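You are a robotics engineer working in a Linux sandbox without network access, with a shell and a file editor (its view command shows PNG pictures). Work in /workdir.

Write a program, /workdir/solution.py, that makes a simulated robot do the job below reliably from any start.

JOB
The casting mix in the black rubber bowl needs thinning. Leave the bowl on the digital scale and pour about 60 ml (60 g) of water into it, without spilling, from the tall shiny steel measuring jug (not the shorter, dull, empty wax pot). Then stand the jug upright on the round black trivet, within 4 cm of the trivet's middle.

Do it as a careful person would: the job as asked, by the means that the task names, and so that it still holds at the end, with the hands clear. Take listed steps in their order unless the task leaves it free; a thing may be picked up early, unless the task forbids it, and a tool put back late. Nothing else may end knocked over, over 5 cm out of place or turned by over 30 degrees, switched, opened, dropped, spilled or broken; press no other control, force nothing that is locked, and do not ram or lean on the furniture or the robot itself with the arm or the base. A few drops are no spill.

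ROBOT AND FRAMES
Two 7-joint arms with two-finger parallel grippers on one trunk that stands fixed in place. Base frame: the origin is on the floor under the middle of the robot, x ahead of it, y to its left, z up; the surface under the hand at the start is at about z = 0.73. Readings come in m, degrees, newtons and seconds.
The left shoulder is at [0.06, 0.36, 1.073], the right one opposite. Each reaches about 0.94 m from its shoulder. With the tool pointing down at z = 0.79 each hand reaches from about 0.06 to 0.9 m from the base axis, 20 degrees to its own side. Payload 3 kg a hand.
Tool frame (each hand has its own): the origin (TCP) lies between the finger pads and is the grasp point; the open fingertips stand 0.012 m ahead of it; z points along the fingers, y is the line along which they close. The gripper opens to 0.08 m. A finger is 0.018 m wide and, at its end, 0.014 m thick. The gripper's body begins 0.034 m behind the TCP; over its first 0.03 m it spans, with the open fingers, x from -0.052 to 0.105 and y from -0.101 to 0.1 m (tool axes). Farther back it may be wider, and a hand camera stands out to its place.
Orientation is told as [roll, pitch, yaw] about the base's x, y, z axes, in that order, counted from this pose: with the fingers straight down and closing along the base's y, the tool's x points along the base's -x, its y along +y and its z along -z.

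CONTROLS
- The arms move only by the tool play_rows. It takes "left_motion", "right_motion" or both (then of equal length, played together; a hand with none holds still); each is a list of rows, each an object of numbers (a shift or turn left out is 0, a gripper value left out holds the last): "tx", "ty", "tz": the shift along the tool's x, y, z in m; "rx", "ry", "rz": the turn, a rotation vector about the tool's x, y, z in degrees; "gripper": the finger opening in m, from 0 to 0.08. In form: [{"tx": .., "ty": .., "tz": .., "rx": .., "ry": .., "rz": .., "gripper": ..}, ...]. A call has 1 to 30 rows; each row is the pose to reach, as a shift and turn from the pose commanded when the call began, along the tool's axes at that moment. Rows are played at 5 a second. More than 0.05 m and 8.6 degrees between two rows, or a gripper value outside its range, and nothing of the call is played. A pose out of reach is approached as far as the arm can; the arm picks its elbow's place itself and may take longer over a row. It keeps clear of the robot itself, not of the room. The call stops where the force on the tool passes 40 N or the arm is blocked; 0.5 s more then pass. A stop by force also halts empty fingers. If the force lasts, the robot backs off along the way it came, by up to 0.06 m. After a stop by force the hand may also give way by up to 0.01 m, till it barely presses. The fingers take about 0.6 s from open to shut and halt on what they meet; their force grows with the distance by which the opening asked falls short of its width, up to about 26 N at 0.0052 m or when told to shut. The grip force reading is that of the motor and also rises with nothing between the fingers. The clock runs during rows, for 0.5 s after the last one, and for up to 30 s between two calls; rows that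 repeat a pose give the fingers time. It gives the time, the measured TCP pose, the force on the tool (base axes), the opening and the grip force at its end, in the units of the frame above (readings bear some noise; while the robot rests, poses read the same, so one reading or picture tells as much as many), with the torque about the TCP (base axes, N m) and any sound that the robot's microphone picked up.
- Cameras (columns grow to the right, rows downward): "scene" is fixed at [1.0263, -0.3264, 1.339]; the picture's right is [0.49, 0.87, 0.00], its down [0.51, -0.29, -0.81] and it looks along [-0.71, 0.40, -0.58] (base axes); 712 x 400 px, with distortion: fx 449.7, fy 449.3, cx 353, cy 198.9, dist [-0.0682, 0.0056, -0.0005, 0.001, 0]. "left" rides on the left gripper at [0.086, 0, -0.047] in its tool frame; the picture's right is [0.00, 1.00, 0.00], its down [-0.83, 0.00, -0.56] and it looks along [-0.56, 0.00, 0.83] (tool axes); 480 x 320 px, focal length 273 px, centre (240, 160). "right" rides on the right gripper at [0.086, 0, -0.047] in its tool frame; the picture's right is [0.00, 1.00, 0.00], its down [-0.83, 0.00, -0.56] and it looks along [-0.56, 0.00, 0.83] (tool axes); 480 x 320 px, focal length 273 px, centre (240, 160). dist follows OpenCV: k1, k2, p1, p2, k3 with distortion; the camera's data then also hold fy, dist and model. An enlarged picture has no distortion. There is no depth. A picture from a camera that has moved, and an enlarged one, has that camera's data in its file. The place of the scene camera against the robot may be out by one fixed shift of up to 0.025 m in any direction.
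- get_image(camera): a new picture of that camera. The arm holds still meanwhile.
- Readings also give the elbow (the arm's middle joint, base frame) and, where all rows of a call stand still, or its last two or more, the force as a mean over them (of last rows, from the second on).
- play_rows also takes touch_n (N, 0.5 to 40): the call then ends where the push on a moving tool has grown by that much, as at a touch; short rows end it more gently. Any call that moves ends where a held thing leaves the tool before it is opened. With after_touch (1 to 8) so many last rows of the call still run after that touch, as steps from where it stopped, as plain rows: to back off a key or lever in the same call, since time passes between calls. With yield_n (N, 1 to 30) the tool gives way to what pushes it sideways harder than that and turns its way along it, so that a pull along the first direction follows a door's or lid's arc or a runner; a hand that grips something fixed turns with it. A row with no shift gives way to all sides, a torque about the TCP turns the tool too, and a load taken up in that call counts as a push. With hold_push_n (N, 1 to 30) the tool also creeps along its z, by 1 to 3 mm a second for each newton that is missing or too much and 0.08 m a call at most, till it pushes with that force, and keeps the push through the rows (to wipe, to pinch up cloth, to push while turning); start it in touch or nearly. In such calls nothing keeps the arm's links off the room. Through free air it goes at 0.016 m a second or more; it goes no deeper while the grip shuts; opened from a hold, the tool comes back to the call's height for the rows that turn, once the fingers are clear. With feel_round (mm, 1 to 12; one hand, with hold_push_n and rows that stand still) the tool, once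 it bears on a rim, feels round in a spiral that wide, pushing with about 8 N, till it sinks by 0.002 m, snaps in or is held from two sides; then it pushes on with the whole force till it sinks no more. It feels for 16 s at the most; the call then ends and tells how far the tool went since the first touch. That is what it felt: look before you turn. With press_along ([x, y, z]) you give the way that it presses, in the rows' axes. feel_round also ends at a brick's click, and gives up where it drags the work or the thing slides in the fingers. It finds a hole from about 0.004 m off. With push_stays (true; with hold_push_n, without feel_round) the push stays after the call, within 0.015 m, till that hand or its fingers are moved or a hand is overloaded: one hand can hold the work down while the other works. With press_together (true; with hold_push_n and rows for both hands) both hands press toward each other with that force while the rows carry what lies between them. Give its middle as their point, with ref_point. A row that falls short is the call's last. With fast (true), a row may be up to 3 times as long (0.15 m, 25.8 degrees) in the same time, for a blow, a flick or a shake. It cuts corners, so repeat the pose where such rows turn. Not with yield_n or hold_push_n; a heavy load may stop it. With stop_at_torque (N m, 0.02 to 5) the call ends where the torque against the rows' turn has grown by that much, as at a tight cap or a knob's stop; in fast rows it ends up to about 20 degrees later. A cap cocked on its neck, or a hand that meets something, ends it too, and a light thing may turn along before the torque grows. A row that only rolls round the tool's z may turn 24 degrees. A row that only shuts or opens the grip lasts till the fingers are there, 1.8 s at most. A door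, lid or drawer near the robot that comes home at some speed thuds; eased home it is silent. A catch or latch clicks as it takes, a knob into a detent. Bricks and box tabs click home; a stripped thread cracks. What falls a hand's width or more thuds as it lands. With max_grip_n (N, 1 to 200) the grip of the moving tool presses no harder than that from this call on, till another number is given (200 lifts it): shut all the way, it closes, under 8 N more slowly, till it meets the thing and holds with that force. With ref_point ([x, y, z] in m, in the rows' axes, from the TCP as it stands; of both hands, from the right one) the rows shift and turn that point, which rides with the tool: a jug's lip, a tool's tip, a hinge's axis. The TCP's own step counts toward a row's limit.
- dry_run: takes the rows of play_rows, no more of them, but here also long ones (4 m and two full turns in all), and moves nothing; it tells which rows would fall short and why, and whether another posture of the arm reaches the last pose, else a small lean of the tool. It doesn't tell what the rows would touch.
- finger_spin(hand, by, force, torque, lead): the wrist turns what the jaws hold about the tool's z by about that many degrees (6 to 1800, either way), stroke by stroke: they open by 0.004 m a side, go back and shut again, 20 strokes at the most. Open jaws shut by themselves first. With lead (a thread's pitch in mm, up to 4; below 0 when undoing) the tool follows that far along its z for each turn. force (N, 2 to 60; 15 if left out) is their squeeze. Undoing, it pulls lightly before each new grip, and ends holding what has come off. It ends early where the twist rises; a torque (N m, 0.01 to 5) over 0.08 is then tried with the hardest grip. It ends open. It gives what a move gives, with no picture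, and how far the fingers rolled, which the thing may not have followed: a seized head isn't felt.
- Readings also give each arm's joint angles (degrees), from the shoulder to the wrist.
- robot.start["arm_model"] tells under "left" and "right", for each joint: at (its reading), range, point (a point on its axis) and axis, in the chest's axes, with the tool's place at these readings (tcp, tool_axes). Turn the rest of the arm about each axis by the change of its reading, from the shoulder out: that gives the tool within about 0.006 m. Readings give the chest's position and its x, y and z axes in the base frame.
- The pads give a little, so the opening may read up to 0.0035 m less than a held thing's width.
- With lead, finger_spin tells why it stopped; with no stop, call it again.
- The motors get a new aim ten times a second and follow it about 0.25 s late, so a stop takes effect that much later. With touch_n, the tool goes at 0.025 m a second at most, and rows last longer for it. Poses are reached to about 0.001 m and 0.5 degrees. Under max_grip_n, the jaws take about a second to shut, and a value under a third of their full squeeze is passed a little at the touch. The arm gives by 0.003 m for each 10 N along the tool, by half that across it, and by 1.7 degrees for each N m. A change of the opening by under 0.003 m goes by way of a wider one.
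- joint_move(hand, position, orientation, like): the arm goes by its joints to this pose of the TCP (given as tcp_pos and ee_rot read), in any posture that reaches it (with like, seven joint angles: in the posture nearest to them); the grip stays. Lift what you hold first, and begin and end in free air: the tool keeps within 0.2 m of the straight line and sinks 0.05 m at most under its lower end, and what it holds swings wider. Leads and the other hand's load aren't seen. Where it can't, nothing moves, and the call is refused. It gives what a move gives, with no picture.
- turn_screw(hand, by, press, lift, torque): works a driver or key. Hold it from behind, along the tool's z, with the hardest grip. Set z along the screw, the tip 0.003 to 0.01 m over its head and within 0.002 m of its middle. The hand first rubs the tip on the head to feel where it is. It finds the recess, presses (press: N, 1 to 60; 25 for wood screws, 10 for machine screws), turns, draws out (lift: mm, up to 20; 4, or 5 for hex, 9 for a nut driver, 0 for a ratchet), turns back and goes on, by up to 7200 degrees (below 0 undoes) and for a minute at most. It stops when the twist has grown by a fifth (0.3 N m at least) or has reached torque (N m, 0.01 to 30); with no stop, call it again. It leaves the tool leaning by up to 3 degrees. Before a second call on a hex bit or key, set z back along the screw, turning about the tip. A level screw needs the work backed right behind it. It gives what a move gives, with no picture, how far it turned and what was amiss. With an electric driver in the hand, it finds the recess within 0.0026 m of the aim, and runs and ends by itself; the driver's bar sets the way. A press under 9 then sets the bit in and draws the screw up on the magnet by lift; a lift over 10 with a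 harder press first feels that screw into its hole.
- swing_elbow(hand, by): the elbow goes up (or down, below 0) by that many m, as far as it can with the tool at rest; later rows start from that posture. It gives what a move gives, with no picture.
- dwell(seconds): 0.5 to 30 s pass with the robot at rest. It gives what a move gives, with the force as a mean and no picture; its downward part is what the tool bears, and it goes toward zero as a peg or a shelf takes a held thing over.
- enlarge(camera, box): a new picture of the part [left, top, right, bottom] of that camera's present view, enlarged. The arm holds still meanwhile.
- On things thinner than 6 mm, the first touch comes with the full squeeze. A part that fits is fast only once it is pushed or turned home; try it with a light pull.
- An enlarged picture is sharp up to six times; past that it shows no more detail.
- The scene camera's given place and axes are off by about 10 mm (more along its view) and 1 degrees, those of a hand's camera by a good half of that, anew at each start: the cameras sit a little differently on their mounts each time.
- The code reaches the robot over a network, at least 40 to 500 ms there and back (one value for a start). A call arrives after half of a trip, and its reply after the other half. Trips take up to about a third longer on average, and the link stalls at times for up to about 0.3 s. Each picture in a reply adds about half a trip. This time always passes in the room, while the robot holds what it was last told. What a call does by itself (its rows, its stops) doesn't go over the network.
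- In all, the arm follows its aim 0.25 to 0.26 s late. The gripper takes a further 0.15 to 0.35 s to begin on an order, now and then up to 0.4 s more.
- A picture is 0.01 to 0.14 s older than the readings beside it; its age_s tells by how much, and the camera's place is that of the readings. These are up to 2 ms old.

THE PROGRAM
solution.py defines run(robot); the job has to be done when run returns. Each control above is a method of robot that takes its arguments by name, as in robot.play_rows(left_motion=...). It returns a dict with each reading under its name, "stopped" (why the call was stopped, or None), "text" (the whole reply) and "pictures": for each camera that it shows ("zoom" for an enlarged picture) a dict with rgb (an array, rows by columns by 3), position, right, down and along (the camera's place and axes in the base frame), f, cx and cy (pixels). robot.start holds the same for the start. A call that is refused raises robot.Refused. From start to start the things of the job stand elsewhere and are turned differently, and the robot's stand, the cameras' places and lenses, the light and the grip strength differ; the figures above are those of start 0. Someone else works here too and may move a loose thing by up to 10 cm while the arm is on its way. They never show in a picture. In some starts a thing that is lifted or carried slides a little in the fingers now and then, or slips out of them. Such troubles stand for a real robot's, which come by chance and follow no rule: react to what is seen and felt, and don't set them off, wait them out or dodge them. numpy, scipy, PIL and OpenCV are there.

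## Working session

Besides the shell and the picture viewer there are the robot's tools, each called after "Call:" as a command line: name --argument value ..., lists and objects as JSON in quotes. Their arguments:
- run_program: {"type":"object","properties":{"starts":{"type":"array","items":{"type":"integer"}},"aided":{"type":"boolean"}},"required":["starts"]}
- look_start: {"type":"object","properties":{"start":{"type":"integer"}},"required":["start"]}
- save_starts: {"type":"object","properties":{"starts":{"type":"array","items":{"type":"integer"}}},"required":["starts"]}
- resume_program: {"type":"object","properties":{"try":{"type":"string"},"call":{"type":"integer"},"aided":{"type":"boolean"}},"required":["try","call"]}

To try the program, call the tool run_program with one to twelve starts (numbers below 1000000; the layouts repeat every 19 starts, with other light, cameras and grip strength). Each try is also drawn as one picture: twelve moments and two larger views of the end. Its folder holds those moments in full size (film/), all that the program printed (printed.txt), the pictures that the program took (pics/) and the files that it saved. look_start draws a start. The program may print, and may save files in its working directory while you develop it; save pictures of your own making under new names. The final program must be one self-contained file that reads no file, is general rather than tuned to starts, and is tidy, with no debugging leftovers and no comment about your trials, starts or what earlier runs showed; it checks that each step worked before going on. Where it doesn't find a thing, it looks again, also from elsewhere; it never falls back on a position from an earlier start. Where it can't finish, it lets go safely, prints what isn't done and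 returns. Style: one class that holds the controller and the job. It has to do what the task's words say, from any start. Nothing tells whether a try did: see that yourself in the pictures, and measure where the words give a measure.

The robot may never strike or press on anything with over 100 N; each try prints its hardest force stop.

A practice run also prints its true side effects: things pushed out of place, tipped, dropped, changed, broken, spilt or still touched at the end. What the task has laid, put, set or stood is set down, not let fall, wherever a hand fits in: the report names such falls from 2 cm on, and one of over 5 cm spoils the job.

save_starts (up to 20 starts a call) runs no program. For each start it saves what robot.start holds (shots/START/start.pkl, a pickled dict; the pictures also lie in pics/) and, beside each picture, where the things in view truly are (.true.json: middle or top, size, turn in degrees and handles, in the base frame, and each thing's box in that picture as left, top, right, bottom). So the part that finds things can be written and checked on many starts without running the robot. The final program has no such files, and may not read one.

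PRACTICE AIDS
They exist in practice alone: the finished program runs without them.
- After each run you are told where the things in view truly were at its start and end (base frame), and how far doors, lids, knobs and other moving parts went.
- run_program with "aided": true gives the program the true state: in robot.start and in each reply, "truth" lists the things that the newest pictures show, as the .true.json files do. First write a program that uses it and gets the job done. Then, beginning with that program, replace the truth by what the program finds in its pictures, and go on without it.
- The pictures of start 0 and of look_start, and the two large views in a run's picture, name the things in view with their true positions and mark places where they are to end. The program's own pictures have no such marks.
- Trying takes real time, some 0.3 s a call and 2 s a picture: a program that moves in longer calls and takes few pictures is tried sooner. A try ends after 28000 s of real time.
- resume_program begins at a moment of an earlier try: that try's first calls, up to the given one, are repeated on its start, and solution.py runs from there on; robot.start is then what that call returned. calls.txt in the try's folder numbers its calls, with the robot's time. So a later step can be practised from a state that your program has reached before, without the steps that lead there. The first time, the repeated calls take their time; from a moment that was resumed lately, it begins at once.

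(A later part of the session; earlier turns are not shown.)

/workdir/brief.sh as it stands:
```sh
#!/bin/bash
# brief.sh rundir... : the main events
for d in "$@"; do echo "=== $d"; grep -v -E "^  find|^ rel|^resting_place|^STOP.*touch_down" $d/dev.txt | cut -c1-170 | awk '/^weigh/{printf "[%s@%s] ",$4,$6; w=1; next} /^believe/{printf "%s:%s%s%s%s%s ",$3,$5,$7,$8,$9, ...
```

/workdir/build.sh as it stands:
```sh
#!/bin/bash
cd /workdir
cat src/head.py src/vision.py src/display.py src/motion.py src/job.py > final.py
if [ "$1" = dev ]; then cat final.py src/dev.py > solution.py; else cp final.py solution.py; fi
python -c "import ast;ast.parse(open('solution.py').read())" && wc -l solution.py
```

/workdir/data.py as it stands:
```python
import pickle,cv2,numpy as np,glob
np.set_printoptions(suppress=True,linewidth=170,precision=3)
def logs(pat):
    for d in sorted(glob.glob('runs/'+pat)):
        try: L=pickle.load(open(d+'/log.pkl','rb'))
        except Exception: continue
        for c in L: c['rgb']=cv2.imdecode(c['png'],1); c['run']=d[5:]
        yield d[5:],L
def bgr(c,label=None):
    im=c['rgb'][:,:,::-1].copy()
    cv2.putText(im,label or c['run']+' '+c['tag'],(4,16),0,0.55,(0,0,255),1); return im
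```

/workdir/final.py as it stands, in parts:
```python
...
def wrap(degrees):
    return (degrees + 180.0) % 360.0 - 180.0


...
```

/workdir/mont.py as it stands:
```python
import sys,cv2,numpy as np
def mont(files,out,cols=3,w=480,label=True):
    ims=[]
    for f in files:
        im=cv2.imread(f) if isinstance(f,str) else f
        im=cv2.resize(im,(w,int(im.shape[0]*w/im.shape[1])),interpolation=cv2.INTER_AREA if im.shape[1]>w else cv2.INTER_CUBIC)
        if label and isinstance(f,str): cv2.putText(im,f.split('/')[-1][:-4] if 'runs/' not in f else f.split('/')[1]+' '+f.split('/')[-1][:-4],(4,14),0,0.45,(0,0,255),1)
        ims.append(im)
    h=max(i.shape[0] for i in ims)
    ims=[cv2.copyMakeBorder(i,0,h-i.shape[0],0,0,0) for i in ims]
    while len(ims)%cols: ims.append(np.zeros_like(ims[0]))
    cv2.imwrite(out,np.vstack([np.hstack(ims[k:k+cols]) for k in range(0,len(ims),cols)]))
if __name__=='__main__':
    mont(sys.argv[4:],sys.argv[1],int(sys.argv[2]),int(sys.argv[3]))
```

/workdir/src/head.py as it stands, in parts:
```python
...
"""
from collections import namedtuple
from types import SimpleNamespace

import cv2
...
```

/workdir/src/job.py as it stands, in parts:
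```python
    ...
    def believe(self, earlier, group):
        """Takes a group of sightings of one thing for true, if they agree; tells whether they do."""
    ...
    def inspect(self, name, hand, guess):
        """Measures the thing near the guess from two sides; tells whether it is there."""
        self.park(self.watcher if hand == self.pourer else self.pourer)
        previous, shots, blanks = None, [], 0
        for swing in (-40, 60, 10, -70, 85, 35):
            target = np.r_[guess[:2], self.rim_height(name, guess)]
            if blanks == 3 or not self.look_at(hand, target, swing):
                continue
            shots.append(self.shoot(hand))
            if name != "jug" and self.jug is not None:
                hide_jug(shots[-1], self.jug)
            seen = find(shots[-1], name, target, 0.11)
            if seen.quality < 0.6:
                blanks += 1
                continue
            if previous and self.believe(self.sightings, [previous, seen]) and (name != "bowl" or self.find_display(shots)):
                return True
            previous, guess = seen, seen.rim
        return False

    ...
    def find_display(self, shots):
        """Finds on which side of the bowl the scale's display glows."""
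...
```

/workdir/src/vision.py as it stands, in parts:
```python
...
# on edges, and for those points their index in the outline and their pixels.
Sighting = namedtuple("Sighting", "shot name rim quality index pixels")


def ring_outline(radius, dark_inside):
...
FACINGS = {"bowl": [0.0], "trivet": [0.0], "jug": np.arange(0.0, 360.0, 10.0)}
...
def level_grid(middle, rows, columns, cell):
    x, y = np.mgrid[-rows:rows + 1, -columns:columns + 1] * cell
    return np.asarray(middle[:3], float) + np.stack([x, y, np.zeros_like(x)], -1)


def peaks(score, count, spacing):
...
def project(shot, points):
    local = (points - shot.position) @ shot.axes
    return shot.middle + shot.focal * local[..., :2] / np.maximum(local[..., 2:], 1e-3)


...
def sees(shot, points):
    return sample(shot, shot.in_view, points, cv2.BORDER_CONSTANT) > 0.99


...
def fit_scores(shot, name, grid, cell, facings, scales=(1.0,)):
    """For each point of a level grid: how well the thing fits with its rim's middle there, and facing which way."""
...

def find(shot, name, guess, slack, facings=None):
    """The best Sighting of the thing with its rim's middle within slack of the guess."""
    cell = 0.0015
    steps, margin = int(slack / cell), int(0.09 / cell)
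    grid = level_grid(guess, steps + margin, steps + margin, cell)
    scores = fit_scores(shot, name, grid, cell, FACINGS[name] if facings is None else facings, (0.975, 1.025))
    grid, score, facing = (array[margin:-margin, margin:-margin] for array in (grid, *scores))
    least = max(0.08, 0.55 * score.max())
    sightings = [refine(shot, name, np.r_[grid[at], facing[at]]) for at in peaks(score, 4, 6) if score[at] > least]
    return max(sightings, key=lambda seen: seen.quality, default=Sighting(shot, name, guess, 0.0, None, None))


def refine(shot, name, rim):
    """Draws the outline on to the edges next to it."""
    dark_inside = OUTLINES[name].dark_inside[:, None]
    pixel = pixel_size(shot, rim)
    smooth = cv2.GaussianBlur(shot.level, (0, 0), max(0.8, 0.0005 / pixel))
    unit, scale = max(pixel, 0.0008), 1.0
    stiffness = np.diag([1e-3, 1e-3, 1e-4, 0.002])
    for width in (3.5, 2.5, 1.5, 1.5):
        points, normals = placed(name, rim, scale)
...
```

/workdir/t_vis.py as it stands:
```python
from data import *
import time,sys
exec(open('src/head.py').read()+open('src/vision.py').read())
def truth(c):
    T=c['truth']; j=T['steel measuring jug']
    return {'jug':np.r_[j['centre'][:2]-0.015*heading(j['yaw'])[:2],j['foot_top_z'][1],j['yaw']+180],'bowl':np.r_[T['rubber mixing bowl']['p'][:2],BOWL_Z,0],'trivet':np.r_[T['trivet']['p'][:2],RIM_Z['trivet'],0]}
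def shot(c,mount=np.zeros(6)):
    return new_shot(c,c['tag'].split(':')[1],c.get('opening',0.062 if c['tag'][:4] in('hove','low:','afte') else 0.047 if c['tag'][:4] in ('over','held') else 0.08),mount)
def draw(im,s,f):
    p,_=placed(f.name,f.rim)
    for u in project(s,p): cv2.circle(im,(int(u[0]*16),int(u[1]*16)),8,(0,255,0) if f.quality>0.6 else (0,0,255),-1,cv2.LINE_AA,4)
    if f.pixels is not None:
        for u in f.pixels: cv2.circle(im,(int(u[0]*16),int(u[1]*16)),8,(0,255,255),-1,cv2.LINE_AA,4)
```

```bash
cd /workdir; ./brief.sh runs/009_start1[3-8]; grep -E "^ rel|STOP|SOUND" runs/009_start13/dev.txt | cut -c1-200| head -30
```

```text
=== runs/009_start13
bowl:True[0.-0.] 
find_display True 3
bowl:True[0.-1.] trivet:True[1.1.] trivet:True[0.1.] jug:True[1.-0.]0 jug:True[1.-0.]0 
plan_hold 22 33.6 ('right', Hold(bearing=0.0, radius=0.067, height=0.107, side=1, opening=0.062, width=0.047), None)
jug:True[1.-0.]0 lift(8.41 [-3.-3.]) td(0.0019) [247.6@5.0] lift(8.45 [2.-1.]) [251.5@51.27] [272.6@53.27] [294.8@54.45] [302.7@54.35] [307.2@54.13] td(0.008) lift(7.88 [3.-1.]) 
STOP 84 stand_on_trivet/carry_to/carry stopped in row 10 (right hand): the held thing left the tool; the commanded pose is now the measured one
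jug:True[-0.0.]1 
plan_hold 93 163.0 ('right', Hold(bearing=0.0, radius=0.067, height=0.107, side=1, opening=0.062, width=0.047), None)
jug:True[-0.0.]0 lift(7.90 [5.0.]) td(-0.0002) 
Starting afresh: the jug no longer hangs in the hand.
The scale shows 59.6 g of water added.
=== runs/009_start14
bowl:True[0.0.] 
find_display True 2
bowl:True[0.0.] trivet:True[1.1.] trivet:True[1.1.] jug:True[-0.1.]-1 jug:True[-0.1.]0 
plan_hold 22 34.6 ('right', Hold(bearing=0.0, radius=0.067, height=0.107, side=1, opening=0.062, width=0.047), None)
jug:True[-0.0.]0 lift(8.52 [1.-2.]) td(0.0085) [247.6@5.0] lift(8.41 [0.2.]) [260.8@51.48] [270.7@52.92] [290.8@54.54] [299.6@54.78] [306.0@54.82] [309.3@54.26] td(0.0107) lift(8.06 [1.-3.]) td(-0.0007) 
The scale shows 61.7 g of water added.
=== runs/009_start15
bowl:True[-1.1.] 
find_display True 2
bowl:True[-1.1.] trivet:True[-1.2.] trivet:True[-1.2.] jug:True[-0.1.]-2 jug:True[-0.1.]-2 
plan_hold 24 33.1 ('right', Hold(bearing=0.0, radius=0.067, height=0.107, side=1, opening=0.062, width=0.047), None)
jug:True[-0.1.]-2 lift(8.67 [1.2.]) td(-0.0005) [247.6@5.0] lift(8.69 [-1.7.]) [254.1@49.98] [264.9@51.87] [284.8@53.43] [302.9@54.04] [303.7@53.28] [309.5@54.12] td(-0.0004) lift(7.97 [2.-5.]) td(-0.0001) 
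The scale shows 61.9 g of water added.
=== runs/009_start16
bowl:True[-0.-0.] 
find_display True 3
bowl:True[-0.-0.] trivet:True[1.1.] trivet:True[0.1.] jug:True[-0.-0.]0 jug:True[-0.-0.]0 
plan_hold 22 36.8 ('right', Hold(bearing=0.0, radius=0.067, height=0.107, side=1, opening=0.062, width=0.047), None)
jug:True[-0.-0.]0 lift(8.61 [1.-1.]) td(-0.0001) [247.6@5.0] lift(8.54 [-4.-3.]) [250.8@50.79] [269.3@52.79] [290.5@54.03] [303.6@54.26] [307.9@53.61] td(0.0011) lift(8.06 [0.0.]) td(0.0012) 
The scale shows 60.3 g of water added.
=== runs/009_start17
bowl:True[-0.1.] 
find_display True 2
bowl:True[-0.1.] trivet:True[-0.-1.] trivet:True[-0.-0.] jug:True[-0.1.]0 jug:True[-0.1.]-1 
plan_hold 25 32.6 ('right', Hold(bearing=0.0, radius=0.067, height=0.107, side=1, opening=0.062, width=0.047), None)
jug:True[-0.1.]-1 lift(8.61 [-2.2.]) td(-0.0002) [247.6@5.0] lift(8.62 [-2.-3.]) [252.6@50.36] [276.7@52.36] [293.3@53.29] [300.5@53.45] [303.9@53.54] [308.4@53.67] td(0.0003) lift(8.15 [1.-0.]) td(0.005) 
The scale shows 60.8 g of water added.
=== runs/009_start18
bowl:True[0.-2.] 
find_display True 1
bowl:True[0.-1.] trivet:True[1.-0.] trivet:True[1.-0.] jug:True[0.-0.]1 jug:True[0.0.]1 
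plan_hold 22 29.4 ('right', Hold(bearing=0.0, radius=0.067, height=0.107, side=1, opening=0.062, width=0.047), None)
jug:True[-0.0.]0 lift(8.58 [-2.1.]) td(0.0086) [247.6@5.0] lift(8.60 [4.-4.]) [247.6@50.46] [264.6@52.46] [288.3@53.75] [298.6@54.07] [305.6@54.11] [308.5@53.56] td(-0.0016) lift(7.96 [0.-1.]) td(-0.0012) 
The scale shows 60.9 g of water added.
 rel 27 pick_up/take_hold/set_grip 44.7 [  1. -52.  38.  -0.] w 0.0475 42.0 F -0.6 T [ 0.184  0.088 -0.01 ] roll 0.4 z 0.8371
STOP 31 pour/rest_and_mend_hold/rest/touch_down stopped in row 11 (right hand): the force on the tool changed by as much as was asked; the commanded pose now 
 rel 38 pour/watch_scale/weigh 63.0 [ -1. -53.  38.   3.] w 0.047 39.0 F -3.0 T [ 0.474  0.084 -0.03 ] roll 0.1 z 0.8387
 rel 44 pour/tip 74.9 [ -0. -53.  38.  -3.] w 0.047 39.5 F -9.0 T [ 0.342 -0.004  0.02 ] roll 23.6 z 0.9317
 rel 45 pour/tip 79.7 [ -0. -53.  38.  -3.] w 0.047 40.4 F -9.1 T [0.142 0.002 0.03 ] roll 46.1 z 0.9723
 rel 46 pour/tip 83.0 [ -1. -53.  37.  -3.] w 0.047 39.5 F -8.3 T [ 0.03  -0.011 -0.01 ] roll 51.0 z 0.9777
 rel 47 pour/tip 86.3 [ -1. -53.  38.  -3.] w 0.047 39.7 F -8.0 T [0.087 0.046 0.01 ] roll 46.1 z 0.9726
 rel 49 pour/weigh 87.8 [ -1. -53.  38.  -3.] w 0.047 39.3 F -8.1 T [ 0.05  -0.001 -0.02 ] roll 46.1 z 0.9726
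 rel 51 pour/tip 91.7 [ -0. -53.  38.  -3.] w 0.047 39.7 F -9.0 T [0.023 0.045 0.01 ] roll 52.9 z 0.9803
 rel 52 pour/tip 94.9 [ -0. -53.  37.  -3.] w 0.047 39.1 F -8.8 T [ 0.042  0.005 -0.01 ] roll 48.0 z 0.9743
 rel 54 pour/weigh 96.4 [ -0. -53.  37.  -3.] w 0.047 39.3 F -8.3 T [ 0.059 -0.022  0.01 ] roll 48.0 z 0.9743
 rel 56 pour/tip 100.0 [ -1. -53.  38.  -3.] w 0.047 39.9 F -7.9 T [-0.044  0.009  0.   ] roll 54.1 z 0.9829
 rel 57 pour/tip 103.3 [ -1. -53.  37.  -3.] w 0.047 39.6 F -8.0 T [ 0.016 -0.012  0.   ] roll 49.4 z 0.9755
 rel 59 pour/weigh 104.8 [ -1. -53.  37.  -3.] w 0.047 39.3 F -8.1 T [ 0.025  0.031 -0.04 ] roll 49.4 z 0.9755
 rel 61 pour/tip 108.3 [ -0. -53.  37.  -3.] w 0.047 39.4 F -7.9 T [ 0.02   0.009 -0.01 ] roll 54.1 z 0.9818
 rel 62 pour/tip 111.4 [ -1. -53.  37.  -3.] w 0.047 39.4 F -8.5 T [ 0.014  0.002 -0.01 ] roll 49.3 z 0.9764
 rel 64 pour/weigh 112.9 [ -1. -54.  38.  -3.] w 0.047 39.4 F -8.3 T [0.003 0.036 0.03 ] roll 49.3 z 0.9764
 rel 66 pour/tip 116.5 [ -1. -53.  38.  -3.] w 0.047 39.3 F -8.0 T [-0.044  0.009  0.   ] roll 53.9 z 0.9814
 rel 67 pour/tip 119.7 [ -1. -53.  38.  -3.] w 0.047 39.4 F -8.9 T [0.003 0.036 0.01 ] roll 48.9 z 0.9758
 rel 69 pour/weigh 121.2 [ -1. -53.  38.  -3.] w 0.047 39.6 F -9.2 T [ 0.009  0.044 -0.01 ] roll 48.9 z 0.9758
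 rel 71 pour/tip 124.7 [ -0. -53.  45.  -3.] w 0.0468 38.9 F -7.8 T [ 0.308 -0.014  0.01 ] roll 23.8 z 0.9302
 rel 72 pour/tip 127.8 [ -0. -54.  45.   3.] w 0.0469 39.0 F -7.8 T [0.568 0.011 0.   ] roll 0.3 z 0.8653
STOP 75 pour/rest_and_mend_hold/rest/touch_down stopped in row 10 (right hand): the force on the tool changed by as much as was asked; the commanded pose now 
 rel 80 pour/rest_and_mend_hold/take_hold/set_grip 140.1 [ -1. -52.  36.   0.] w 0.0475 42.9 F -0.1 T [ 0.136 -0.005  0.01 ] roll 0.6 z 0.8357
 rel 84 stand_on_trivet/carry_to/carry 151.2 [  3. -38.  69.  -0.] w 0.0379 0.1 F -0.2 T [-0.02  -0.009 -0.01 ] roll 0.2 z 0.8677
STOP 84 stand_on_trivet/carry_to/carry stopped in row 10 (right hand): the held thing left the tool; the commanded pose is now the measured one
 rel 98 pick_up/take_hold/set_grip 174.8 [ -1. -52.  37.  -0.] w 0.0477 42.0 F -0.1 T [0.128 0.024 0.   ] roll 0.4 z 0.8365
STOP 103 stand_on_trivet/touch_down stopped in row 8 (right hand): the force on the tool changed by as much as was asked; the commanded pose now l
```

```bash
cd /workdir; cat > t1.py <<'EOF'
from t_vis import *
from mont import mont
ims=[]
for run,L in logs('008_start11'):
    for c in L:
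        if 'inspect' in c['path'] and not c['zoom']:
            t=truth(c)['jug']; s=shot(c,c['mount'])
            if not sees(s,t[None,None,:3]).all(): continue
            f=find(s,'jug',t,0.03); im=bgr(c,'%.2f %.0f'%(f.quality,wrap(f.rim[3]-t[3]))); draw(im,s,f); ims.append(im)
print(len(ims))
mont(ims[-10:-2],'v/a.png',4,400)
EOF
python t1.py
```

```text
11
```

View /workdir/v/a.png

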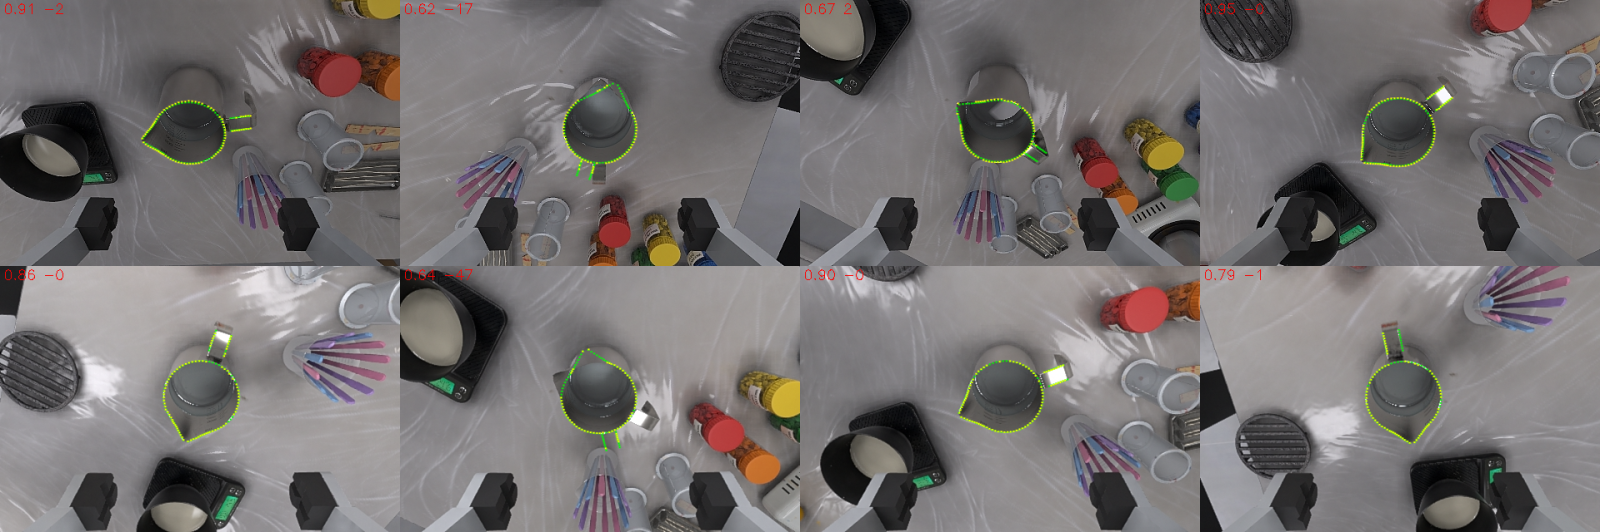

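```bash
cd /workdir; cat > t1.py <<'EOF'
from t_vis import *
res=[]
for run,L in logs('00[89]*'):
    for c in L:
        if 'inspect' in c['path'] and not c['zoom']:
            t=truth(c)['jug']; s=shot(c,c['mount'])
            u=project(s,t[:3])
            if np.abs(u-[240,160]).max()>40: continue
            t0=time.time(); f=find(s,'jug',t,0.11); t1=time.time()
            g=max([f]+[refine(s,'jug',f.rim+[0,0,0,a]) for a in range(15,360,15)],key=lambda x:x.quality); t2=time.time()
            print(run,'%.2f %4.0f | %.2f %4.0f'%(f.quality,wrap(f.rim[3]-t[3]),g.quality,wrap(g.rim[3]-t[3])),'%.2f %.2f'%(t1-t0,t2-t1))
EOF
python t1.py
```

```text
008_start10 0.86   -1 | 0.86   -1 1.22 0.07
008_start10 0.80   -1 | 0.80   -1 1.24 0.07
008_start11 0.91   -2 | 0.91   -2 1.22 0.06
008_start11 0.62  -17 | 0.90   -0 1.23 0.07
008_start11 0.67    2 | 0.67    2 1.22 0.07
008_start11 0.95   -0 | 0.95   -0 1.23 0.07
008_start11 0.86   -0 | 0.86   -0 1.25 0.07
008_start11 0.64  -47 | 0.91   -1 1.22 0.07
008_start11 0.90   -0 | 0.90   -0 1.22 0.07
008_start11 0.79   -1 | 0.79   -1 1.24 0.07
008_start11 0.96    0 | 0.96    0 1.23 0.07
008_start11 0.86    0 | 0.86    0 1.23 0.07
008_start12 0.92   -1 | 0.92   -1 1.23 0.07
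008_start12 0.93   -0 | 0.93   -0 1.27 0.07
009_start13 0.74    1 | 0.74    1 1.30 0.07
009_start13 0.87   -1 | 0.87   -1 1.27 0.07
009_start13 0.76    1 | 0.76    1 1.19 0.07
009_start13 0.64    0 | 0.64    0 1.19 0.07
009_start14 0.79   -1 | 0.79   -1 1.19 0.06
009_start14 0.77   -1 | 0.77   -1 1.18 0.06
009_start15 0.90   -1 | 0.90   -1 1.17 0.06
009_start15 0.89   -2 | 0.89   -2 1.18 0.07
009_start16 0.87   -0 | 0.87   -0 1.17 0.07
009_start16 0.84    0 | 0.84    0 1.16 0.06
009_start17 0.87   -0 | 0.87   -0 1.17 0.06
009_start17 0.92   -0 | 0.92   -0 1.20 0.06
009_start18 0.81    1 | 0.81    1 1.21 0.07
009_start18 0.82   -1 | 0.82   -1 1.25 0.07
```

```bash
cd /workdir; python - <<'EOF'
import re
p='src/vision.py'; s=open(p).read()
old=s[s.index('def find(shot'):s.index('def refine(')]
new='''def find(shot, name, guess, slack, facings=None):
    """The best Sighting of the thing with its rim's middle within slack of the guess."""
    facings = FACINGS[name] if facings is None else facings
    cell = 0.0015
    steps, margin = int(slack / cell), int(0.09 / cell)
    grid = level_grid(guess, steps + margin, steps + margin, cell)
    scores = fit_scores(shot, name, grid, cell, facings, (0.975, 1.025))
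    grid, score, facing = (array[margin:-margin, margin:-margin] for array in (grid, *scores))
    least = max(0.08, 0.55 * score.max())
    sightings = [refine(shot, name, np.r_[grid[at], facing[at]]) for at in peaks(score, 4, 6) if score[at] > least]
    if not sightings:
        return Sighting(shot, name, guess, 0.0, None, None)
    place = max(sightings, key=quality_of).rim[:3]
    return max(sightings + [refine(shot, name, np.r_[place, facing]) for facing in facings], key=quality_of)


'''
s=s.replace(old,new)
s=s.replace('''Sighting = namedtuple("Sighting", "shot name rim quality index pixels")
''','''Sighting = namedtuple("Sighting", "shot name rim quality index pixels")
quality_of = attrgetter("quality")
''')
open(p,'w').write(s)
p='src/head.py'; s=open(p).read()
s=s.replace("from collections import namedtuple\n","from collections import namedtuple\nfrom operator import attrgetter\n")
open(p,'w').write(s)
p='src/job.py'; s=open(p).read()
s=s.replace("previous, shots, blanks = None, [], 0","sightings, shots, blanks = [], [], 0")
s=s.replace('''            if previous and self.believe(self.sightings, [previous, seen]) and (name != "bowl" or self.find_display(shots)):
                return True
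            previous, guess = seen, seen.rim
''','''            agreed = any(self.believe(self.sightings, [other, seen]) for other in reversed(sightings))
            if agreed and (name != "bowl" or self.find_display(shots)):
                return True
            sightings.append(seen)
            guess = seen.rim
''')
open(p,'w').write(s)
EOF
./build.sh dev
```

```text
1134 solution.py
```

Call:
run_program --starts '[19,20,21,22,23,24,25,26,27,28]' --aided true

```text
start 19: the program ran to its end; ended at 163 s after 89 calls; force stops 0; side effects: none; picture: runs/010_start19/film.png
truly, at the start (base frame, m): steel measuring jug middle [0.527, 0.015, 0.799], turned -177.0 degrees; rubber mixing bowl middle [0.628, -0.154, 0.803], turned 92.0 degrees; trivet top [0.337, 0.019, 0.744], turned 174.0 degrees; yellow pigment cap middle [0.73, -0.465, 0.825], turned 100.0 degrees; red pigment cap middle [0.645, -0.515, 0.825], turned 125.0 degrees; red jar lid middle [0.515, 0.28, 0.812], turned 70.0 degrees; ribbed scale mat middle [0.626, -0.154, 0.758], turned 92.0 degrees; pigment bottle middle [0.73, -0.465, 0.78], turned 100.0 degrees; blue pigment cap middle [0.725, -0.565, 0.825], turned 85.0 degrees; unit button middle [0.719, -0.198, 0.751], slid to -0.0 (shut 0.0, open 0.001); pigment bottle middle [0.645, -0.515, 0.78], turned 125.0 degrees; stirring stick middle [0.679, 0.195, 0.804], turned -110.0 degrees; stirring stick middle [0.678, 0.181, 0.804], turned -81.0 degrees; stirring stick middle [0.688, 0.207, 0.804], turned -142.0 degrees; orange jar lid middle [0.525, 0.37, 0.812], turned 82.0 degrees; stirring stick middle [0.683, 0.168, 0.804], turned -52.0 degrees
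truly, at the end (base frame, m): steel measuring jug middle [0.329, 0.029, 0.813], turned 130.0 degrees; rubber mixing bowl middle [0.628, -0.154, 0.803], turned 92.0 degrees; pail handle middle [0.336, -0.733, 0.849], turned to 122.0 degrees (shut 122.0, open 0.0); powder pail middle [0.4, -0.71, 0.825], turned 110.0 degrees; red pigment cap middle [0.645, -0.515, 0.825], turned 125.0 degrees
truly, parts that move: unit button slides from 0 (shut) to 1 (open) mm: -0 at the start, -0 to -0 on the way, -0 at the end; tare button slides from 0 (shut) to 1 (open) mm: -0 at the start, -0 to -0 on the way, -0 at the end; power button slides from 0 (shut) to 1 (open) mm: -0 at the start, -0 to -0 on the way, -0 at the end; timer button slides from 0 (shut) to 1 (open) mm: -0 at the start, -0 to -0 on the way, -0 at the end; pail handle turns from 122 (shut) to 0 (open) degrees: 122 at the start, 122 to 122 on the way, 122 at the end
The scale shows 59.3 g of water added.

start 20: the program ran to its end; ended at 187 s after 101 calls; force stops 0; side effects: none; picture: runs/010_start20/film.png
truly, at the start (base frame, m): steel measuring jug middle [0.668, 0.07, 0.799], turned -81.0 degrees; rubber mixing bowl middle [0.628, -0.104, 0.803], turned 92.0 degrees; trivet top [0.32, -0.163, 0.744], turned 146.0 degrees; stirring stick middle [0.683, 0.218, 0.804], turned -52.0 degrees; stirring stick middle [0.678, 0.231, 0.804], turned -81.0 degrees; stirring stick middle [0.695, 0.21, 0.804], turned -22.0 degrees; stirring stick middle [0.679, 0.245, 0.804], turned -110.0 degrees; stirring stick middle [0.708, 0.207, 0.804], turned 7.0 degrees; stirring stick middle [0.688, 0.257, 0.804], turned -142.0 degrees; stirring stick middle [0.722, 0.212, 0.804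], turned 37.0 degrees; stirring stick middle [0.701, 0.262, 0.804], turned -172.0 degrees; stirring stick middle [0.731, 0.225, 0.804], turned 69.0 degrees; stirring stick middle [0.715, 0.261, 0.804], turned 159.0 degrees; stirring stick middle [0.732, 0.24, 0.804], turned 99.0 degrees; stirring stick middle [0.726, 0.253, 0.804], turned 130.0 degrees; stick beaker middle [0.707, 0.232, 0.779], turned 120.0 degrees
truly, at the end (base frame, m): steel measuring jug middle [0.311, -0.153, 0.813], turned 134.0 degrees; rubber mixing bowl middle [0.628, -0.104, 0.803], turned 92.0 degrees; wax pouring pot middle [0.507, 0.65, 0.848], turned 55.0 degrees; green jar lid middle [0.43, 0.455, 0.812], turned 90.0 degrees; purple jar lid middle [0.33, 0.5, 0.812], turned 80.0 degrees; pail handle middle [0.336, -0.683, 0.849], turned to 122.0 degrees (shut 122.0, open 0.0); orange jar lid middle [0.525, 0.42, 0.812], turned 82.0 degrees; blue jar lid middle [0.32, 0.41, 0.812], turned 75.0 degrees; powder pail middle [0.4, -0.66, 0.825], turned 110.0 degrees; yellow jar lid middle [0.42, 0.365, 0.812], turned 65.0 degrees; wax pellet jar middle [0.43, 0.455, 0.773], turned 90.0 degrees; red pigment cap middle [0.645, -0.465, 0.825], turned 125.0 degrees; red jar lid middle [0.515, 0.33, 0.812], turned 70.0 degrees; wax pellet jar middle [0.33, 0.5, 0.773], turned 80.0 degrees; wax melter middle [0.505, 0.635, 0.764], turned 90.0 degrees; wax pellet jar middle [0.525, 0.42, 0.773], turned 82.0 degrees
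truly, parts that move: tare button slides from 0 (shut) to 1 (open) mm: -0 at the start, -0 to -0 on the way, -0 at the end; unit button slides from 0 (shut) to 1 (open) mm: -0 at the start, -0 to -0 on the way, -0 at the end; power button slides from 0 (shut) to 1 (open) mm: -0 at the start, -0 to -0 on the way, -0 at the end; timer button slides from 0 (shut) to 1 (open) mm: -0 at the start, -0 to -0 on the way, -0 at the end; pail handle turns from 122 (shut) to 0 (open) degrees: 122 at the start, 122 to 122 on the way, 122 at the end
The scale shows 58.9 g of water added.

start 21: the program ran to its end; ended at 170 s after 90 calls; force stops 0; side effects: none; picture: runs/010_start21/film.png
truly, at the start (base frame, m): steel measuring jug middle [0.584, 0.079, 0.799], turned -86.0 degrees; rubber mixing bowl middle [0.628, -0.104, 0.803], turned 92.0 degrees; trivet top [0.342, 0.158, 0.744], turned 145.0 degrees; red jar lid middle [0.515, 0.33, 0.812], turned 70.0 degrees; yellow jar lid middle [0.42, 0.365, 0.812], turned 65.0 degrees; orange jar lid middle [0.525, 0.42, 0.812], turned 82.0 degrees; green jar lid middle [0.43, 0.455, 0.812], turned 90.0 degrees; ribbed scale mat middle [0.626, -0.104, 0.758], turned 92.0 degrees; blue jar lid middle [0.32, 0.41, 0.812], turned 75.0 degrees; digital scale middle [0.655, -0.103, 0.743], turned 92.0 degrees; wax pellet jar middle [0.515, 0.33, 0.773], turned 70.0 degrees; wax pellet jar middle [0.42, 0.365, 0.773], turned 65.0 degrees; yellow pigment cap middle [0.73, -0.415, 0.825], turned 100.0 degrees; wax pellet jar middle [0.525, 0.42, 0.773], turned 82.0 degrees; red pigment cap middle [0.645, -0.465, 0.825], turned 125.0 degrees; stirring stick middle [0.679, 0.245, 0.804], turned -110.0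 degrees
truly, at the end (base frame, m): steel measuring jug middle [0.333, 0.169, 0.813], turned 134.0 degrees; rubber mixing bowl middle [0.628, -0.104, 0.803], turned 92.0 degrees; wax pouring pot middle [0.507, 0.65, 0.848], turned 55.0 degrees; green jar lid middle [0.43, 0.455, 0.812], turned 90.0 degrees; pail handle middle [0.336, -0.683, 0.849], turned to 122.0 degrees (shut 122.0, open 0.0); orange jar lid middle [0.525, 0.42, 0.812], turned 82.0 degrees; blue jar lid middle [0.32, 0.41, 0.812], turned 75.0 degrees; powder pail middle [0.4, -0.66, 0.825], turned 110.0 degrees; yellow jar lid middle [0.42, 0.365, 0.812], turned 65.0 degrees; red pigment cap middle [0.645, -0.465, 0.825], turned 125.0 degrees; wax pellet jar middle [0.43, 0.455, 0.773], turned 90.0 degrees; red jar lid middle [0.515, 0.33, 0.812], turned 70.0 degrees; wax melter middle [0.505, 0.635, 0.764], turned 90.0 degrees; wax pellet jar middle [0.525, 0.42, 0.773], turned 82.0 degrees; wax pellet jar middle [0.32, 0.41, 0.773], turned 75.0 degrees; wax pellet jar middle [0.42, 0.365, 0.773], turned 65.0 degrees
truly, parts that move: unit button slides from 0 (shut) to 1 (open) mm: -0 at the start, -0 to -0 on the way, -0 at the end; timer button slides from 0 (shut) to 1 (open) mm: -0 at the start, -0 to -0 on the way, -0 at the end; power button slides from 0 (shut) to 1 (open) mm: -0 at the start, -0 to -0 on the way, -0 at the end; tare button slides from 0 (shut) to 1 (open) mm: -0 at the start, -0 to -0 on the way, -0 at the end; pail handle turns from 122 (shut) to 0 (open) degrees: 122 at the start, 122 to 122 on the way, 122 at the end
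The scale shows 58.8 g of water added.

start 22: the program ran to its end; ended at 218 s after 124 calls; force stops 0; side effects: none; picture: runs/010_start22/film.png
truly, at the start (base frame, m): steel measuring jug middle [0.561, 0.197, 0.799], turned 63.0 degrees; rubber mixing bowl middle [0.728, -0.054, 0.803], turned 92.0 degrees; trivet top [0.438, -0.058, 0.744], turned -123.0 degrees; yellow jar lid middle [0.52, 0.415, 0.812], turned 65.0 degrees; red jar lid middle [0.615, 0.38, 0.812], turned 70.0 degrees; orange jar lid middle [0.625, 0.47, 0.812], turned 82.0 degrees; green jar lid middle [0.53, 0.505, 0.812], turned 90.0 degrees; wax pellet jar middle [0.52, 0.415, 0.773], turned 65.0 degrees; wax pellet jar middle [0.615, 0.38, 0.773], turned 70.0 degrees; red pigment cap middle [0.745, -0.415, 0.825], turned 125.0 degrees; stirring stick middle [0.778, 0.281, 0.804], turned -81.0 degrees; stirring stick middle [0.779, 0.295, 0.804], turned -110.0 degrees; yellow pigment cap middle [0.83, -0.365, 0.825], turned 100.0 degrees; wax pellet jar middle [0.625, 0.47, 0.773], turned 82.0 degrees; stirring stick middle [0.783, 0.268, 0.804], turned -52.0 degrees; wax pellet jar middle [0.53, 0.505, 0.773], turned 90.0 degrees
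truly, at the end (base frame, m): steel measuring jug middle [0.43, -0.049, 0.813], turned 134.0 degrees; rubber mixing bowl middle [0.728, -0.054, 0.803], turned 92.0 degrees; pail handle middle [0.436, -0.633, 0.849], turned to 122.0 degrees (shut 122.0, open 0.0); powder pail middle [0.5, -0.61, 0.825], turned 110.0 degrees
truly, parts that move: tare button slides from 0 (shut) to 1 (open) mm: -0 at the start, -0 to -0 on the way, -0 at the end; unit button slides from 0 (shut) to 1 (open) mm: -0 at the start, -0 to -0 on the way, -0 at the end; power button slides from 0 (shut) to 1 (open) mm: -0 at the start, -0 to -0 on the way, -0 at the end; timer button slides from 0 (shut) to 1 (open) mm: -0 at the start, -0 to -0 on the way, -0 at the end; pail handle turns from 122 (shut) to 0 (open) degrees: 122 at the start, 122 to 122 on the way, 122 at the end
The scale shows 61.8 g of water added.

start 23: the program ran to its end; ended at 254 s after 124 calls; force stops 0; side effects: none; picture: runs/010_start23/film.png
truly, at the start (base frame, m): steel measuring jug middle [0.675, 0.131, 0.799], turned -8.0 degrees; rubber mixing bowl middle [0.628, -0.054, 0.803], turned 92.0 degrees; trivet top [0.401, -0.129, 0.744], turned -53.0 degrees; stirring stick middle [0.678, 0.281, 0.804], turned -81.0 degrees; stirring stick middle [0.683, 0.268, 0.804], turned -52.0 degrees; stirring stick middle [0.679, 0.294, 0.804], turned -110.0 degrees; stirring stick middle [0.695, 0.259, 0.804], turned -22.0 degrees; stirring stick middle [0.688, 0.307, 0.804], turned -142.0 degrees; red jar lid middle [0.515, 0.38, 0.812], turned 70.0 degrees; stirring stick middle [0.709, 0.257, 0.804], turned 7.0 degrees; stirring stick middle [0.701, 0.312, 0.804], turned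 -172.0 degrees; stirring stick middle [0.722, 0.262, 0.804], turned 37.0 degrees; stirring stick middle [0.715, 0.311, 0.804], turned 159.0 degrees; stirring stick middle [0.731, 0.275, 0.804], turned 69.0 degrees; stirring stick middle [0.726, 0.303, 0.804], turned 130.0 degrees; stirring stick middle [0.732, 0.289, 0.804], turned 99.0 degrees
truly, at the end (base frame, m): steel measuring jug middle [0.394, -0.119, 0.813], turned 138.0 degrees; rubber mixing bowl middle [0.628, -0.054, 0.803], turned 92.0 degrees; trivet top [0.401, -0.129, 0.744], turned -53.0 degrees; pail handle middle [0.336, -0.633, 0.849], turned to 122.0 degrees (shut 122.0, open 0.0); green jar lid middle [0.43, 0.505, 0.812], turned 90.0 degrees; powder pail middle [0.4, -0.61, 0.825], turned 110.0 degrees; purple jar lid middle [0.33, 0.55, 0.812], turned 80.0 degrees; yellow jar lid middle [0.42, 0.415, 0.812], turned 65.0 degrees; orange jar lid middle [0.525, 0.47, 0.812], turned 82.0 degrees; blue jar lid middle [0.32, 0.46, 0.812], turned 75.0 degrees; wax pouring pot middle [0.507, 0.7, 0.848], turned 55.0 degrees; red jar lid middle [0.515, 0.38, 0.812], turned 70.0 degrees; wax pellet jar middle [0.43, 0.505, 0.773], turned 90.0 degrees; wax pellet jar middle [0.33, 0.55, 0.773], turned 80.0 degrees; red pigment cap middle [0.645, -0.415, 0.825], turned 125.0 degrees; wax pellet jar middle [0.42, 0.415, 0.773], turned 65.0 degrees
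truly, parts that move: tare button slides from 0 (shut) to 1 (open) mm: -0 at the start, -0 to -0 on the way, -0 at the end; power button slides from 0 (shut) to 1 (open) mm: -0 at the start, -0 to -0 on the way, -0 at the end; unit button slides from 0 (shut) to 1 (open) mm: -0 at the start, -0 to -0 on the way, -0 at the end; timer button slides from 0 (shut) to 1 (open) mm: -0 at the start, -0 to -0 on the way, -0 at the end; pail handle turns from 122 (shut) to 0 (open) degrees: 122 at the start, 122 to 122 on the way, 122 at the end
The scale shows 60.5 g of water added.

start 24: the program ran to its end; ended at 218 s after 111 calls; force stops 0; side effects: none; picture: runs/010_start24/film.png
truly, at the start (base frame, m): steel measuring jug middle [0.502, -0.141, 0.799], turned -27.0 degrees; rubber mixing bowl middle [0.678, -0.154, 0.803], turned 92.0 degrees; trivet top [0.402, 0.156, 0.744], turned 83.0 degrees; red jar lid middle [0.565, 0.28, 0.812], turned 70.0 degrees; yellow jar lid middle [0.47, 0.315, 0.812], turned 65.0 degrees; orange jar lid middle [0.575, 0.37, 0.812], turned 82.0 degrees; wax pellet jar middle [0.565, 0.28, 0.773], turned 70.0 degrees; stirring stick middle [0.728, 0.181, 0.804], turned -81.0 degrees; stirring stick middle [0.729, 0.195, 0.804], turned -110.0 degrees; stirring stick middle [0.733, 0.168, 0.804], turned -52.0 degrees; green jar lid middle [0.48, 0.405, 0.812], turned 90.0 degrees; stirring stick middle [0.738, 0.207, 0.804], turned -142.0 degrees; wax pellet jar middle [0.47, 0.315, 0.773], turned 65.0 degrees; stirring stick middle [0.745, 0.16, 0.804], turned -22.0 degrees; stirring stick middle [0.751, 0.213, 0.804], turned -172.0 degrees; blue jar lid middle [0.37, 0.36, 0.812], turned 75.0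 degrees
truly, at the end (base frame, m): steel measuring jug middle [0.395, 0.168, 0.813], turned 129.0 degrees; rubber mixing bowl middle [0.678, -0.154, 0.803], turned 92.0 degrees; wax pouring pot middle [0.557, 0.6, 0.848], turned 55.0 degrees; purple jar lid middle [0.38, 0.45, 0.812], turned 80.0 degrees; green jar lid middle [0.48, 0.405, 0.812], turned 90.0 degrees; pail handle middle [0.386, -0.733, 0.849], turned to 122.0 degrees (shut 122.0, open 0.0); blue jar lid middle [0.37, 0.36, 0.812], turned 75.0 degrees; powder pail middle [0.45, -0.71, 0.825], turned 110.0 degrees; wax melter plug middle [0.359, 0.725, 0.822], turned 90.0 degrees; yellow jar lid middle [0.47, 0.315, 0.812], turned 65.0 degrees; wax pellet jar middle [0.38, 0.45, 0.773], turned 80.0 degrees; orange jar lid middle [0.575, 0.37, 0.812], turned 82.0 degrees; wax pellet jar middle [0.48, 0.405, 0.773], turned 90.0 degrees; wax melter middle [0.555, 0.585, 0.764], turned 90.0 degrees; red pigment cap middle [0.695, -0.515, 0.825], turned 125.0 degrees; wax pellet jar middle [0.37, 0.36, 0.773], turned 75.0 degrees
truly, parts that move: tare button slides from 0 (shut) to 1 (open) mm: -0 at the start, -0 to -0 on the way, -0 at the end; unit button slides from 0 (shut) to 1 (open) mm: -0 at the start, -0 to -0 on the way, -0 at the end; power button slides from 0 (shut) to 1 (open) mm: -0 at the start, -0 to -0 on the way, -0 at the end; timer button slides from 0 (shut) to 1 (open) mm: -0 at the start, -0 to -0 on the way, -0 at the end; pail handle turns from 122 (shut) to 0 (open) degrees: 122 at the start, 122 to 122 on the way, 122 at the end
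The scale shows 58.5 g of water added.

start 25: the program ran to its end; ended at 173 s after 94 calls; force stops 0; side effects: none; picture: runs/010_start25/film.png
truly, at the start (base frame, m): steel measuring jug middle [0.375, 0.094, 0.799], turned 52.0 degrees; rubber mixing bowl middle [0.628, -0.154, 0.803], turned 92.0 degrees; trivet top [0.378, -0.107, 0.744], turned -98.0 degrees; red jar lid middle [0.515, 0.28, 0.812], turned 70.0 degrees; stirring stick middle [0.679, 0.195, 0.804], turned -110.0 degrees; stirring stick middle [0.678, 0.181, 0.804], turned -81.0 degrees; stirring stick middle [0.688, 0.207, 0.804], turned -142.0 degrees; stirring stick middle [0.683, 0.168, 0.804], turned -52.0 degrees; stirring stick middle [0.701, 0.212, 0.804], turned -172.0 degrees; stirring stick middle [0.695, 0.16, 0.804], turned -22.0 degrees; stirring stick middle [0.715, 0.211, 0.804], turned 159.0 degrees; stirring stick middle [0.708, 0.157, 0.804], turned 7.0 degrees; orange jar lid middle [0.525, 0.37, 0.812], turned 82.0 degrees; stirring stick middle [0.726, 0.203, 0.804], turned 130.0 degrees; stirring stick middle [0.722, 0.162, 0.804], turned 37.0 degrees; stirring stick middle [0.732, 0.19, 0.804], turned 99.0 degrees
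truly, at the end (base frame, m): steel measuring jug middle [0.371, -0.097, 0.813], turned 130.0 degrees; rubber mixing bowl middle [0.628, -0.154, 0.803], turned 92.0 degrees; wax pouring pot middle [0.507, 0.6, 0.848], turned 55.0 degrees; purple jar lid middle [0.33, 0.45, 0.812], turned 80.0 degrees; green jar lid middle [0.43, 0.405, 0.812], turned 90.0 degrees; pail handle middle [0.336, -0.733, 0.849], turned to 122.0 degrees (shut 122.0, open 0.0); orange jar lid middle [0.525, 0.37, 0.812], turned 82.0 degrees; blue jar lid middle [0.32, 0.36, 0.812], turned 75.0 degrees; powder pail middle [0.4, -0.71, 0.825], turned 110.0 degrees; red pigment cap middle [0.645, -0.515, 0.825], turned 125.0 degrees; yellow jar lid middle [0.42, 0.315, 0.812], turned 65.0 degrees; wax melter plug middle [0.309, 0.725, 0.822], turned 90.0 degrees; wax melter middle [0.505, 0.585, 0.764], turned 90.0 degrees; wax pellet jar middle [0.33, 0.45, 0.773], turned 80.0 degrees; wax pellet jar middle [0.43, 0.405, 0.773], turned 90.0 degrees; red jar lid middle [0.515, 0.28, 0.812], turned 70.0 degrees
truly, parts that move: unit button slides from 0 (shut) to 1 (open) mm: -0 at the start, -0 to -0 on the way, -0 at the end; timer button slides from 0 (shut) to 1 (open) mm: -0 at the start, -0 to -0 on the way, -0 at the end; power button slides from 0 (shut) to 1 (open) mm: -0 at the start, -0 to -0 on the way, -0 at the end; tare button slides from 0 (shut) to 1 (open) mm: -0 at the start, -0 to -0 on the way, -0 at the end; pail handle turns from 122 (shut) to 0 (open) degrees: 122 at the start, 122 to 122 on the way, 122 at the end
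The scale shows 61.2 g of water added.

start 26: the program ran to its end; ended at 202 s after 115 calls; force stops 0; side effects: none; picture: runs/010_start26/film.png
truly, at the start (base frame, m): steel measuring jug middle [0.59, 0.163, 0.799], turned 127.0 degrees; rubber mixing bowl middle [0.678, -0.104, 0.803], turned 92.0 degrees; trivet top [0.482, -0.14, 0.744], turned -38.0 degrees; red jar lid middle [0.565, 0.33, 0.812], turned 70.0 degrees; yellow jar lid middle [0.47, 0.365, 0.812], turned 65.0 degrees; orange jar lid middle [0.575, 0.42, 0.812], turned 82.0 degrees; wax pellet jar middle [0.565, 0.33, 0.773], turned 70.0 degrees; stirring stick middle [0.728, 0.231, 0.804], turned -81.0 degrees; stirring stick middle [0.729, 0.245, 0.804], turned -110.0 degrees; stirring stick middle [0.733, 0.218, 0.804], turned -52.0 degrees; wax pellet jar middle [0.47, 0.365, 0.773], turned 65.0 degrees; stirring stick middle [0.738, 0.257, 0.804], turned -142.0 degrees; stirring stick middle [0.745, 0.21, 0.804], turned -22.0 degrees; green jar lid middle [0.48, 0.455, 0.812], turned 90.0 degrees; stirring stick middle [0.751, 0.263, 0.804], turned -172.0 degrees; stirring stick middle [0.758, 0.207, 0.804], turned 7.0 degrees
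truly, at the end (base frame, m): steel measuring jug middle [0.475, -0.129, 0.813], turned 132.0 degrees; rubber mixing bowl middle [0.678, -0.104, 0.803], turned 92.0 degrees; trivet top [0.482, -0.14, 0.744], turned -38.0 degrees; pail handle middle [0.386, -0.683, 0.849], turned to 122.0 degrees (shut 122.0, open 0.0); powder pail middle [0.45, -0.66, 0.825], turned 110.0 degrees
truly, parts that move: tare button slides from 0 (shut) to 1 (open) mm: -0 at the start, -0 to -0 on the way, -0 at the end; unit button slides from 0 (shut) to 1 (open) mm: -0 at the start, -0 to -0 on the way, -0 at the end; power button slides from 0 (shut) to 1 (open) mm: -0 at the start, -0 to -0 on the way, -0 at the end; timer button slides from 0 (shut) to 1 (open) mm: -0 at the start, -0 to -0 on the way, -0 at the end; pail handle turns from 122 (shut) to 0 (open) degrees: 122 at the start, 122 to 122 on the way, 122 at the end
The scale shows 60.2 g of water added.

start 27: the program ran to its end; ended at 181 s after 96 calls; force stops 0; side effects: none; picture: runs/010_start27/film.png
truly, at the start (base frame, m): steel measuring jug middle [0.429, -0.091, 0.799], turned 154.0 degrees; rubber mixing bowl middle [0.678, -0.104, 0.803], turned 92.0 degrees; trivet top [0.375, 0.192, 0.744], turned -120.0 degrees; red jar lid middle [0.565, 0.33, 0.812], turned 70.0 degrees; ribbed scale mat middle [0.676, -0.104, 0.758], turned 92.0 degrees; stirring stick middle [0.728, 0.231, 0.804], turned -81.0 degrees; yellow pigment cap middle [0.78, -0.415, 0.825], turned 100.0 degrees; stirring stick middle [0.729, 0.245, 0.804], turned -110.0 degrees; stirring stick middle [0.733, 0.218, 0.804], turned -52.0 degrees; yellow jar lid middle [0.47, 0.365, 0.812], turned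 65.0 degrees; red pigment cap middle [0.695, -0.465, 0.825], turned 125.0 degrees; digital scale middle [0.705, -0.103, 0.743], turned 92.0 degrees; stirring stick middle [0.738, 0.257, 0.804], turned -142.0 degrees; stirring stick middle [0.745, 0.21, 0.804], turned -22.0 degrees; unit button middle [0.769, -0.148, 0.751], slid to -0.0 (shut 0.0, open 0.001); stirring stick middle [0.751, 0.263, 0.804], turned -172.0 degrees
truly, at the end (base frame, m): steel measuring jug middle [0.364, 0.204, 0.813], turned 134.0 degrees; rubber mixing bowl middle [0.678, -0.104, 0.803], turned 92.0 degrees; purple jar lid middle [0.38, 0.5, 0.812], turned 80.0 degrees; pail handle middle [0.386, -0.683, 0.849], turned to 122.0 degrees (shut 122.0, open 0.0); green jar lid middle [0.48, 0.455, 0.812], turned 90.0 degrees; wax pouring pot middle [0.557, 0.65, 0.848], turned 55.0 degrees; blue jar lid middle [0.37, 0.41, 0.812], turned 75.0 degrees; powder pail middle [0.45, -0.66, 0.825], turned 110.0 degrees; yellow jar lid middle [0.47, 0.365, 0.812], turned 65.0 degrees; orange jar lid middle [0.575, 0.42, 0.812], turned 82.0 degrees; wax pellet jar middle [0.38, 0.5, 0.773], turned 80.0 degrees; wax pellet jar middle [0.48, 0.455, 0.773], turned 90.0 degrees; wax pellet jar middle [0.37, 0.41, 0.773], turned 75.0 degrees; red jar lid middle [0.565, 0.33, 0.812], turned 70.0 degrees; wax melter plug middle [0.359, 0.775, 0.822], turned 90.0 degrees; wax pellet jar middle [0.47, 0.365, 0.773], turned 65.0 degrees
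truly, parts that move: unit button slides from 0 (shut) to 1 (open) mm: -0 at the start, -0 to -0 on the way, -0 at the end; tare button slides from 0 (shut) to 1 (open) mm: -0 at the start, -0 to -0 on the way, -0 at the end; power button slides from 0 (shut) to 1 (open) mm: -0 at the start, -0 to -0 on the way, -0 at the end; timer button slides from 0 (shut) to 1 (open) mm: -0 at the start, -0 to -0 on the way, -0 at the end; pail handle turns from 122 (shut) to 0 (open) degrees: 122 at the start, 122 to 122 on the way, 122 at the end
The scale shows 60.2 g of water added.

start 28: the program ran to its end; ended at 164 s after 90 calls; force stops 0; side effects: none; picture: runs/010_start28/film.png
truly, at the start (base frame, m): steel measuring jug middle [0.568, 0.141, 0.799], turned 99.0 degrees; rubber mixing bowl middle [0.678, -0.054, 0.803], turned 92.0 degrees; trivet top [0.357, -0.155, 0.744], turned -177.0 degrees; red jar lid middle [0.565, 0.38, 0.812], turned 70.0 degrees; stirring stick middle [0.728, 0.281, 0.804], turned -81.0 degrees; stirring stick middle [0.733, 0.268, 0.804], turned -52.0 degrees; yellow jar lid middle [0.47, 0.415, 0.812], turned 65.0 degrees; stirring stick middle [0.729, 0.294, 0.804], turned -110.0 degrees; stirring stick middle [0.745, 0.259, 0.804], turned -22.0 degrees; stirring stick middle [0.738, 0.307, 0.804], turned -142.0 degrees; stirring stick middle [0.759, 0.257, 0.804], turned 7.0 degrees; wax pellet jar middle [0.565, 0.38, 0.773], turned 70.0 degrees; stirring stick middle [0.751, 0.312, 0.804], turned -172.0 degrees; stirring stick middle [0.772, 0.262, 0.804], turned 37.0 degrees; stirring stick middle [0.765, 0.311, 0.804], turned 159.0 degrees; stirring stick middle [0.781, 0.275, 0.804],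 turned 69.0 degrees
truly, at the end (base frame, m): steel measuring jug middle [0.348, -0.145, 0.813], turned 138.0 degrees; rubber mixing bowl middle [0.678, -0.054, 0.803], turned 92.0 degrees; pail handle middle [0.386, -0.633, 0.849], turned to 122.0 degrees (shut 122.0, open 0.0); blue jar lid middle [0.37, 0.46, 0.812], turned 75.0 degrees; powder pail middle [0.45, -0.61, 0.825], turned 110.0 degrees; wax pellet jar middle [0.37, 0.46, 0.773], turned 75.0 degrees
truly, parts that move: unit button slides from 0 (shut) to 1 (open) mm: -0 at the start, -0 to -0 on the way, -0 at the end; tare button slides from 0 (shut) to 1 (open) mm: -0 at the start, -0 to -0 on the way, -0 at the end; timer button slides from 0 (shut) to 1 (open) mm: -0 at the start, -0 to -0 on the way, -0 at the end; power button slides from 0 (shut) to 1 (open) mm: -0 at the start, -0 to -0 on the way, -0 at the end; pail handle turns from 122 (shut) to 0 (open) degrees: 122 at the start, 122 to 122 on the way, 122 at the end
The scale shows 58.6 g of water added.
```

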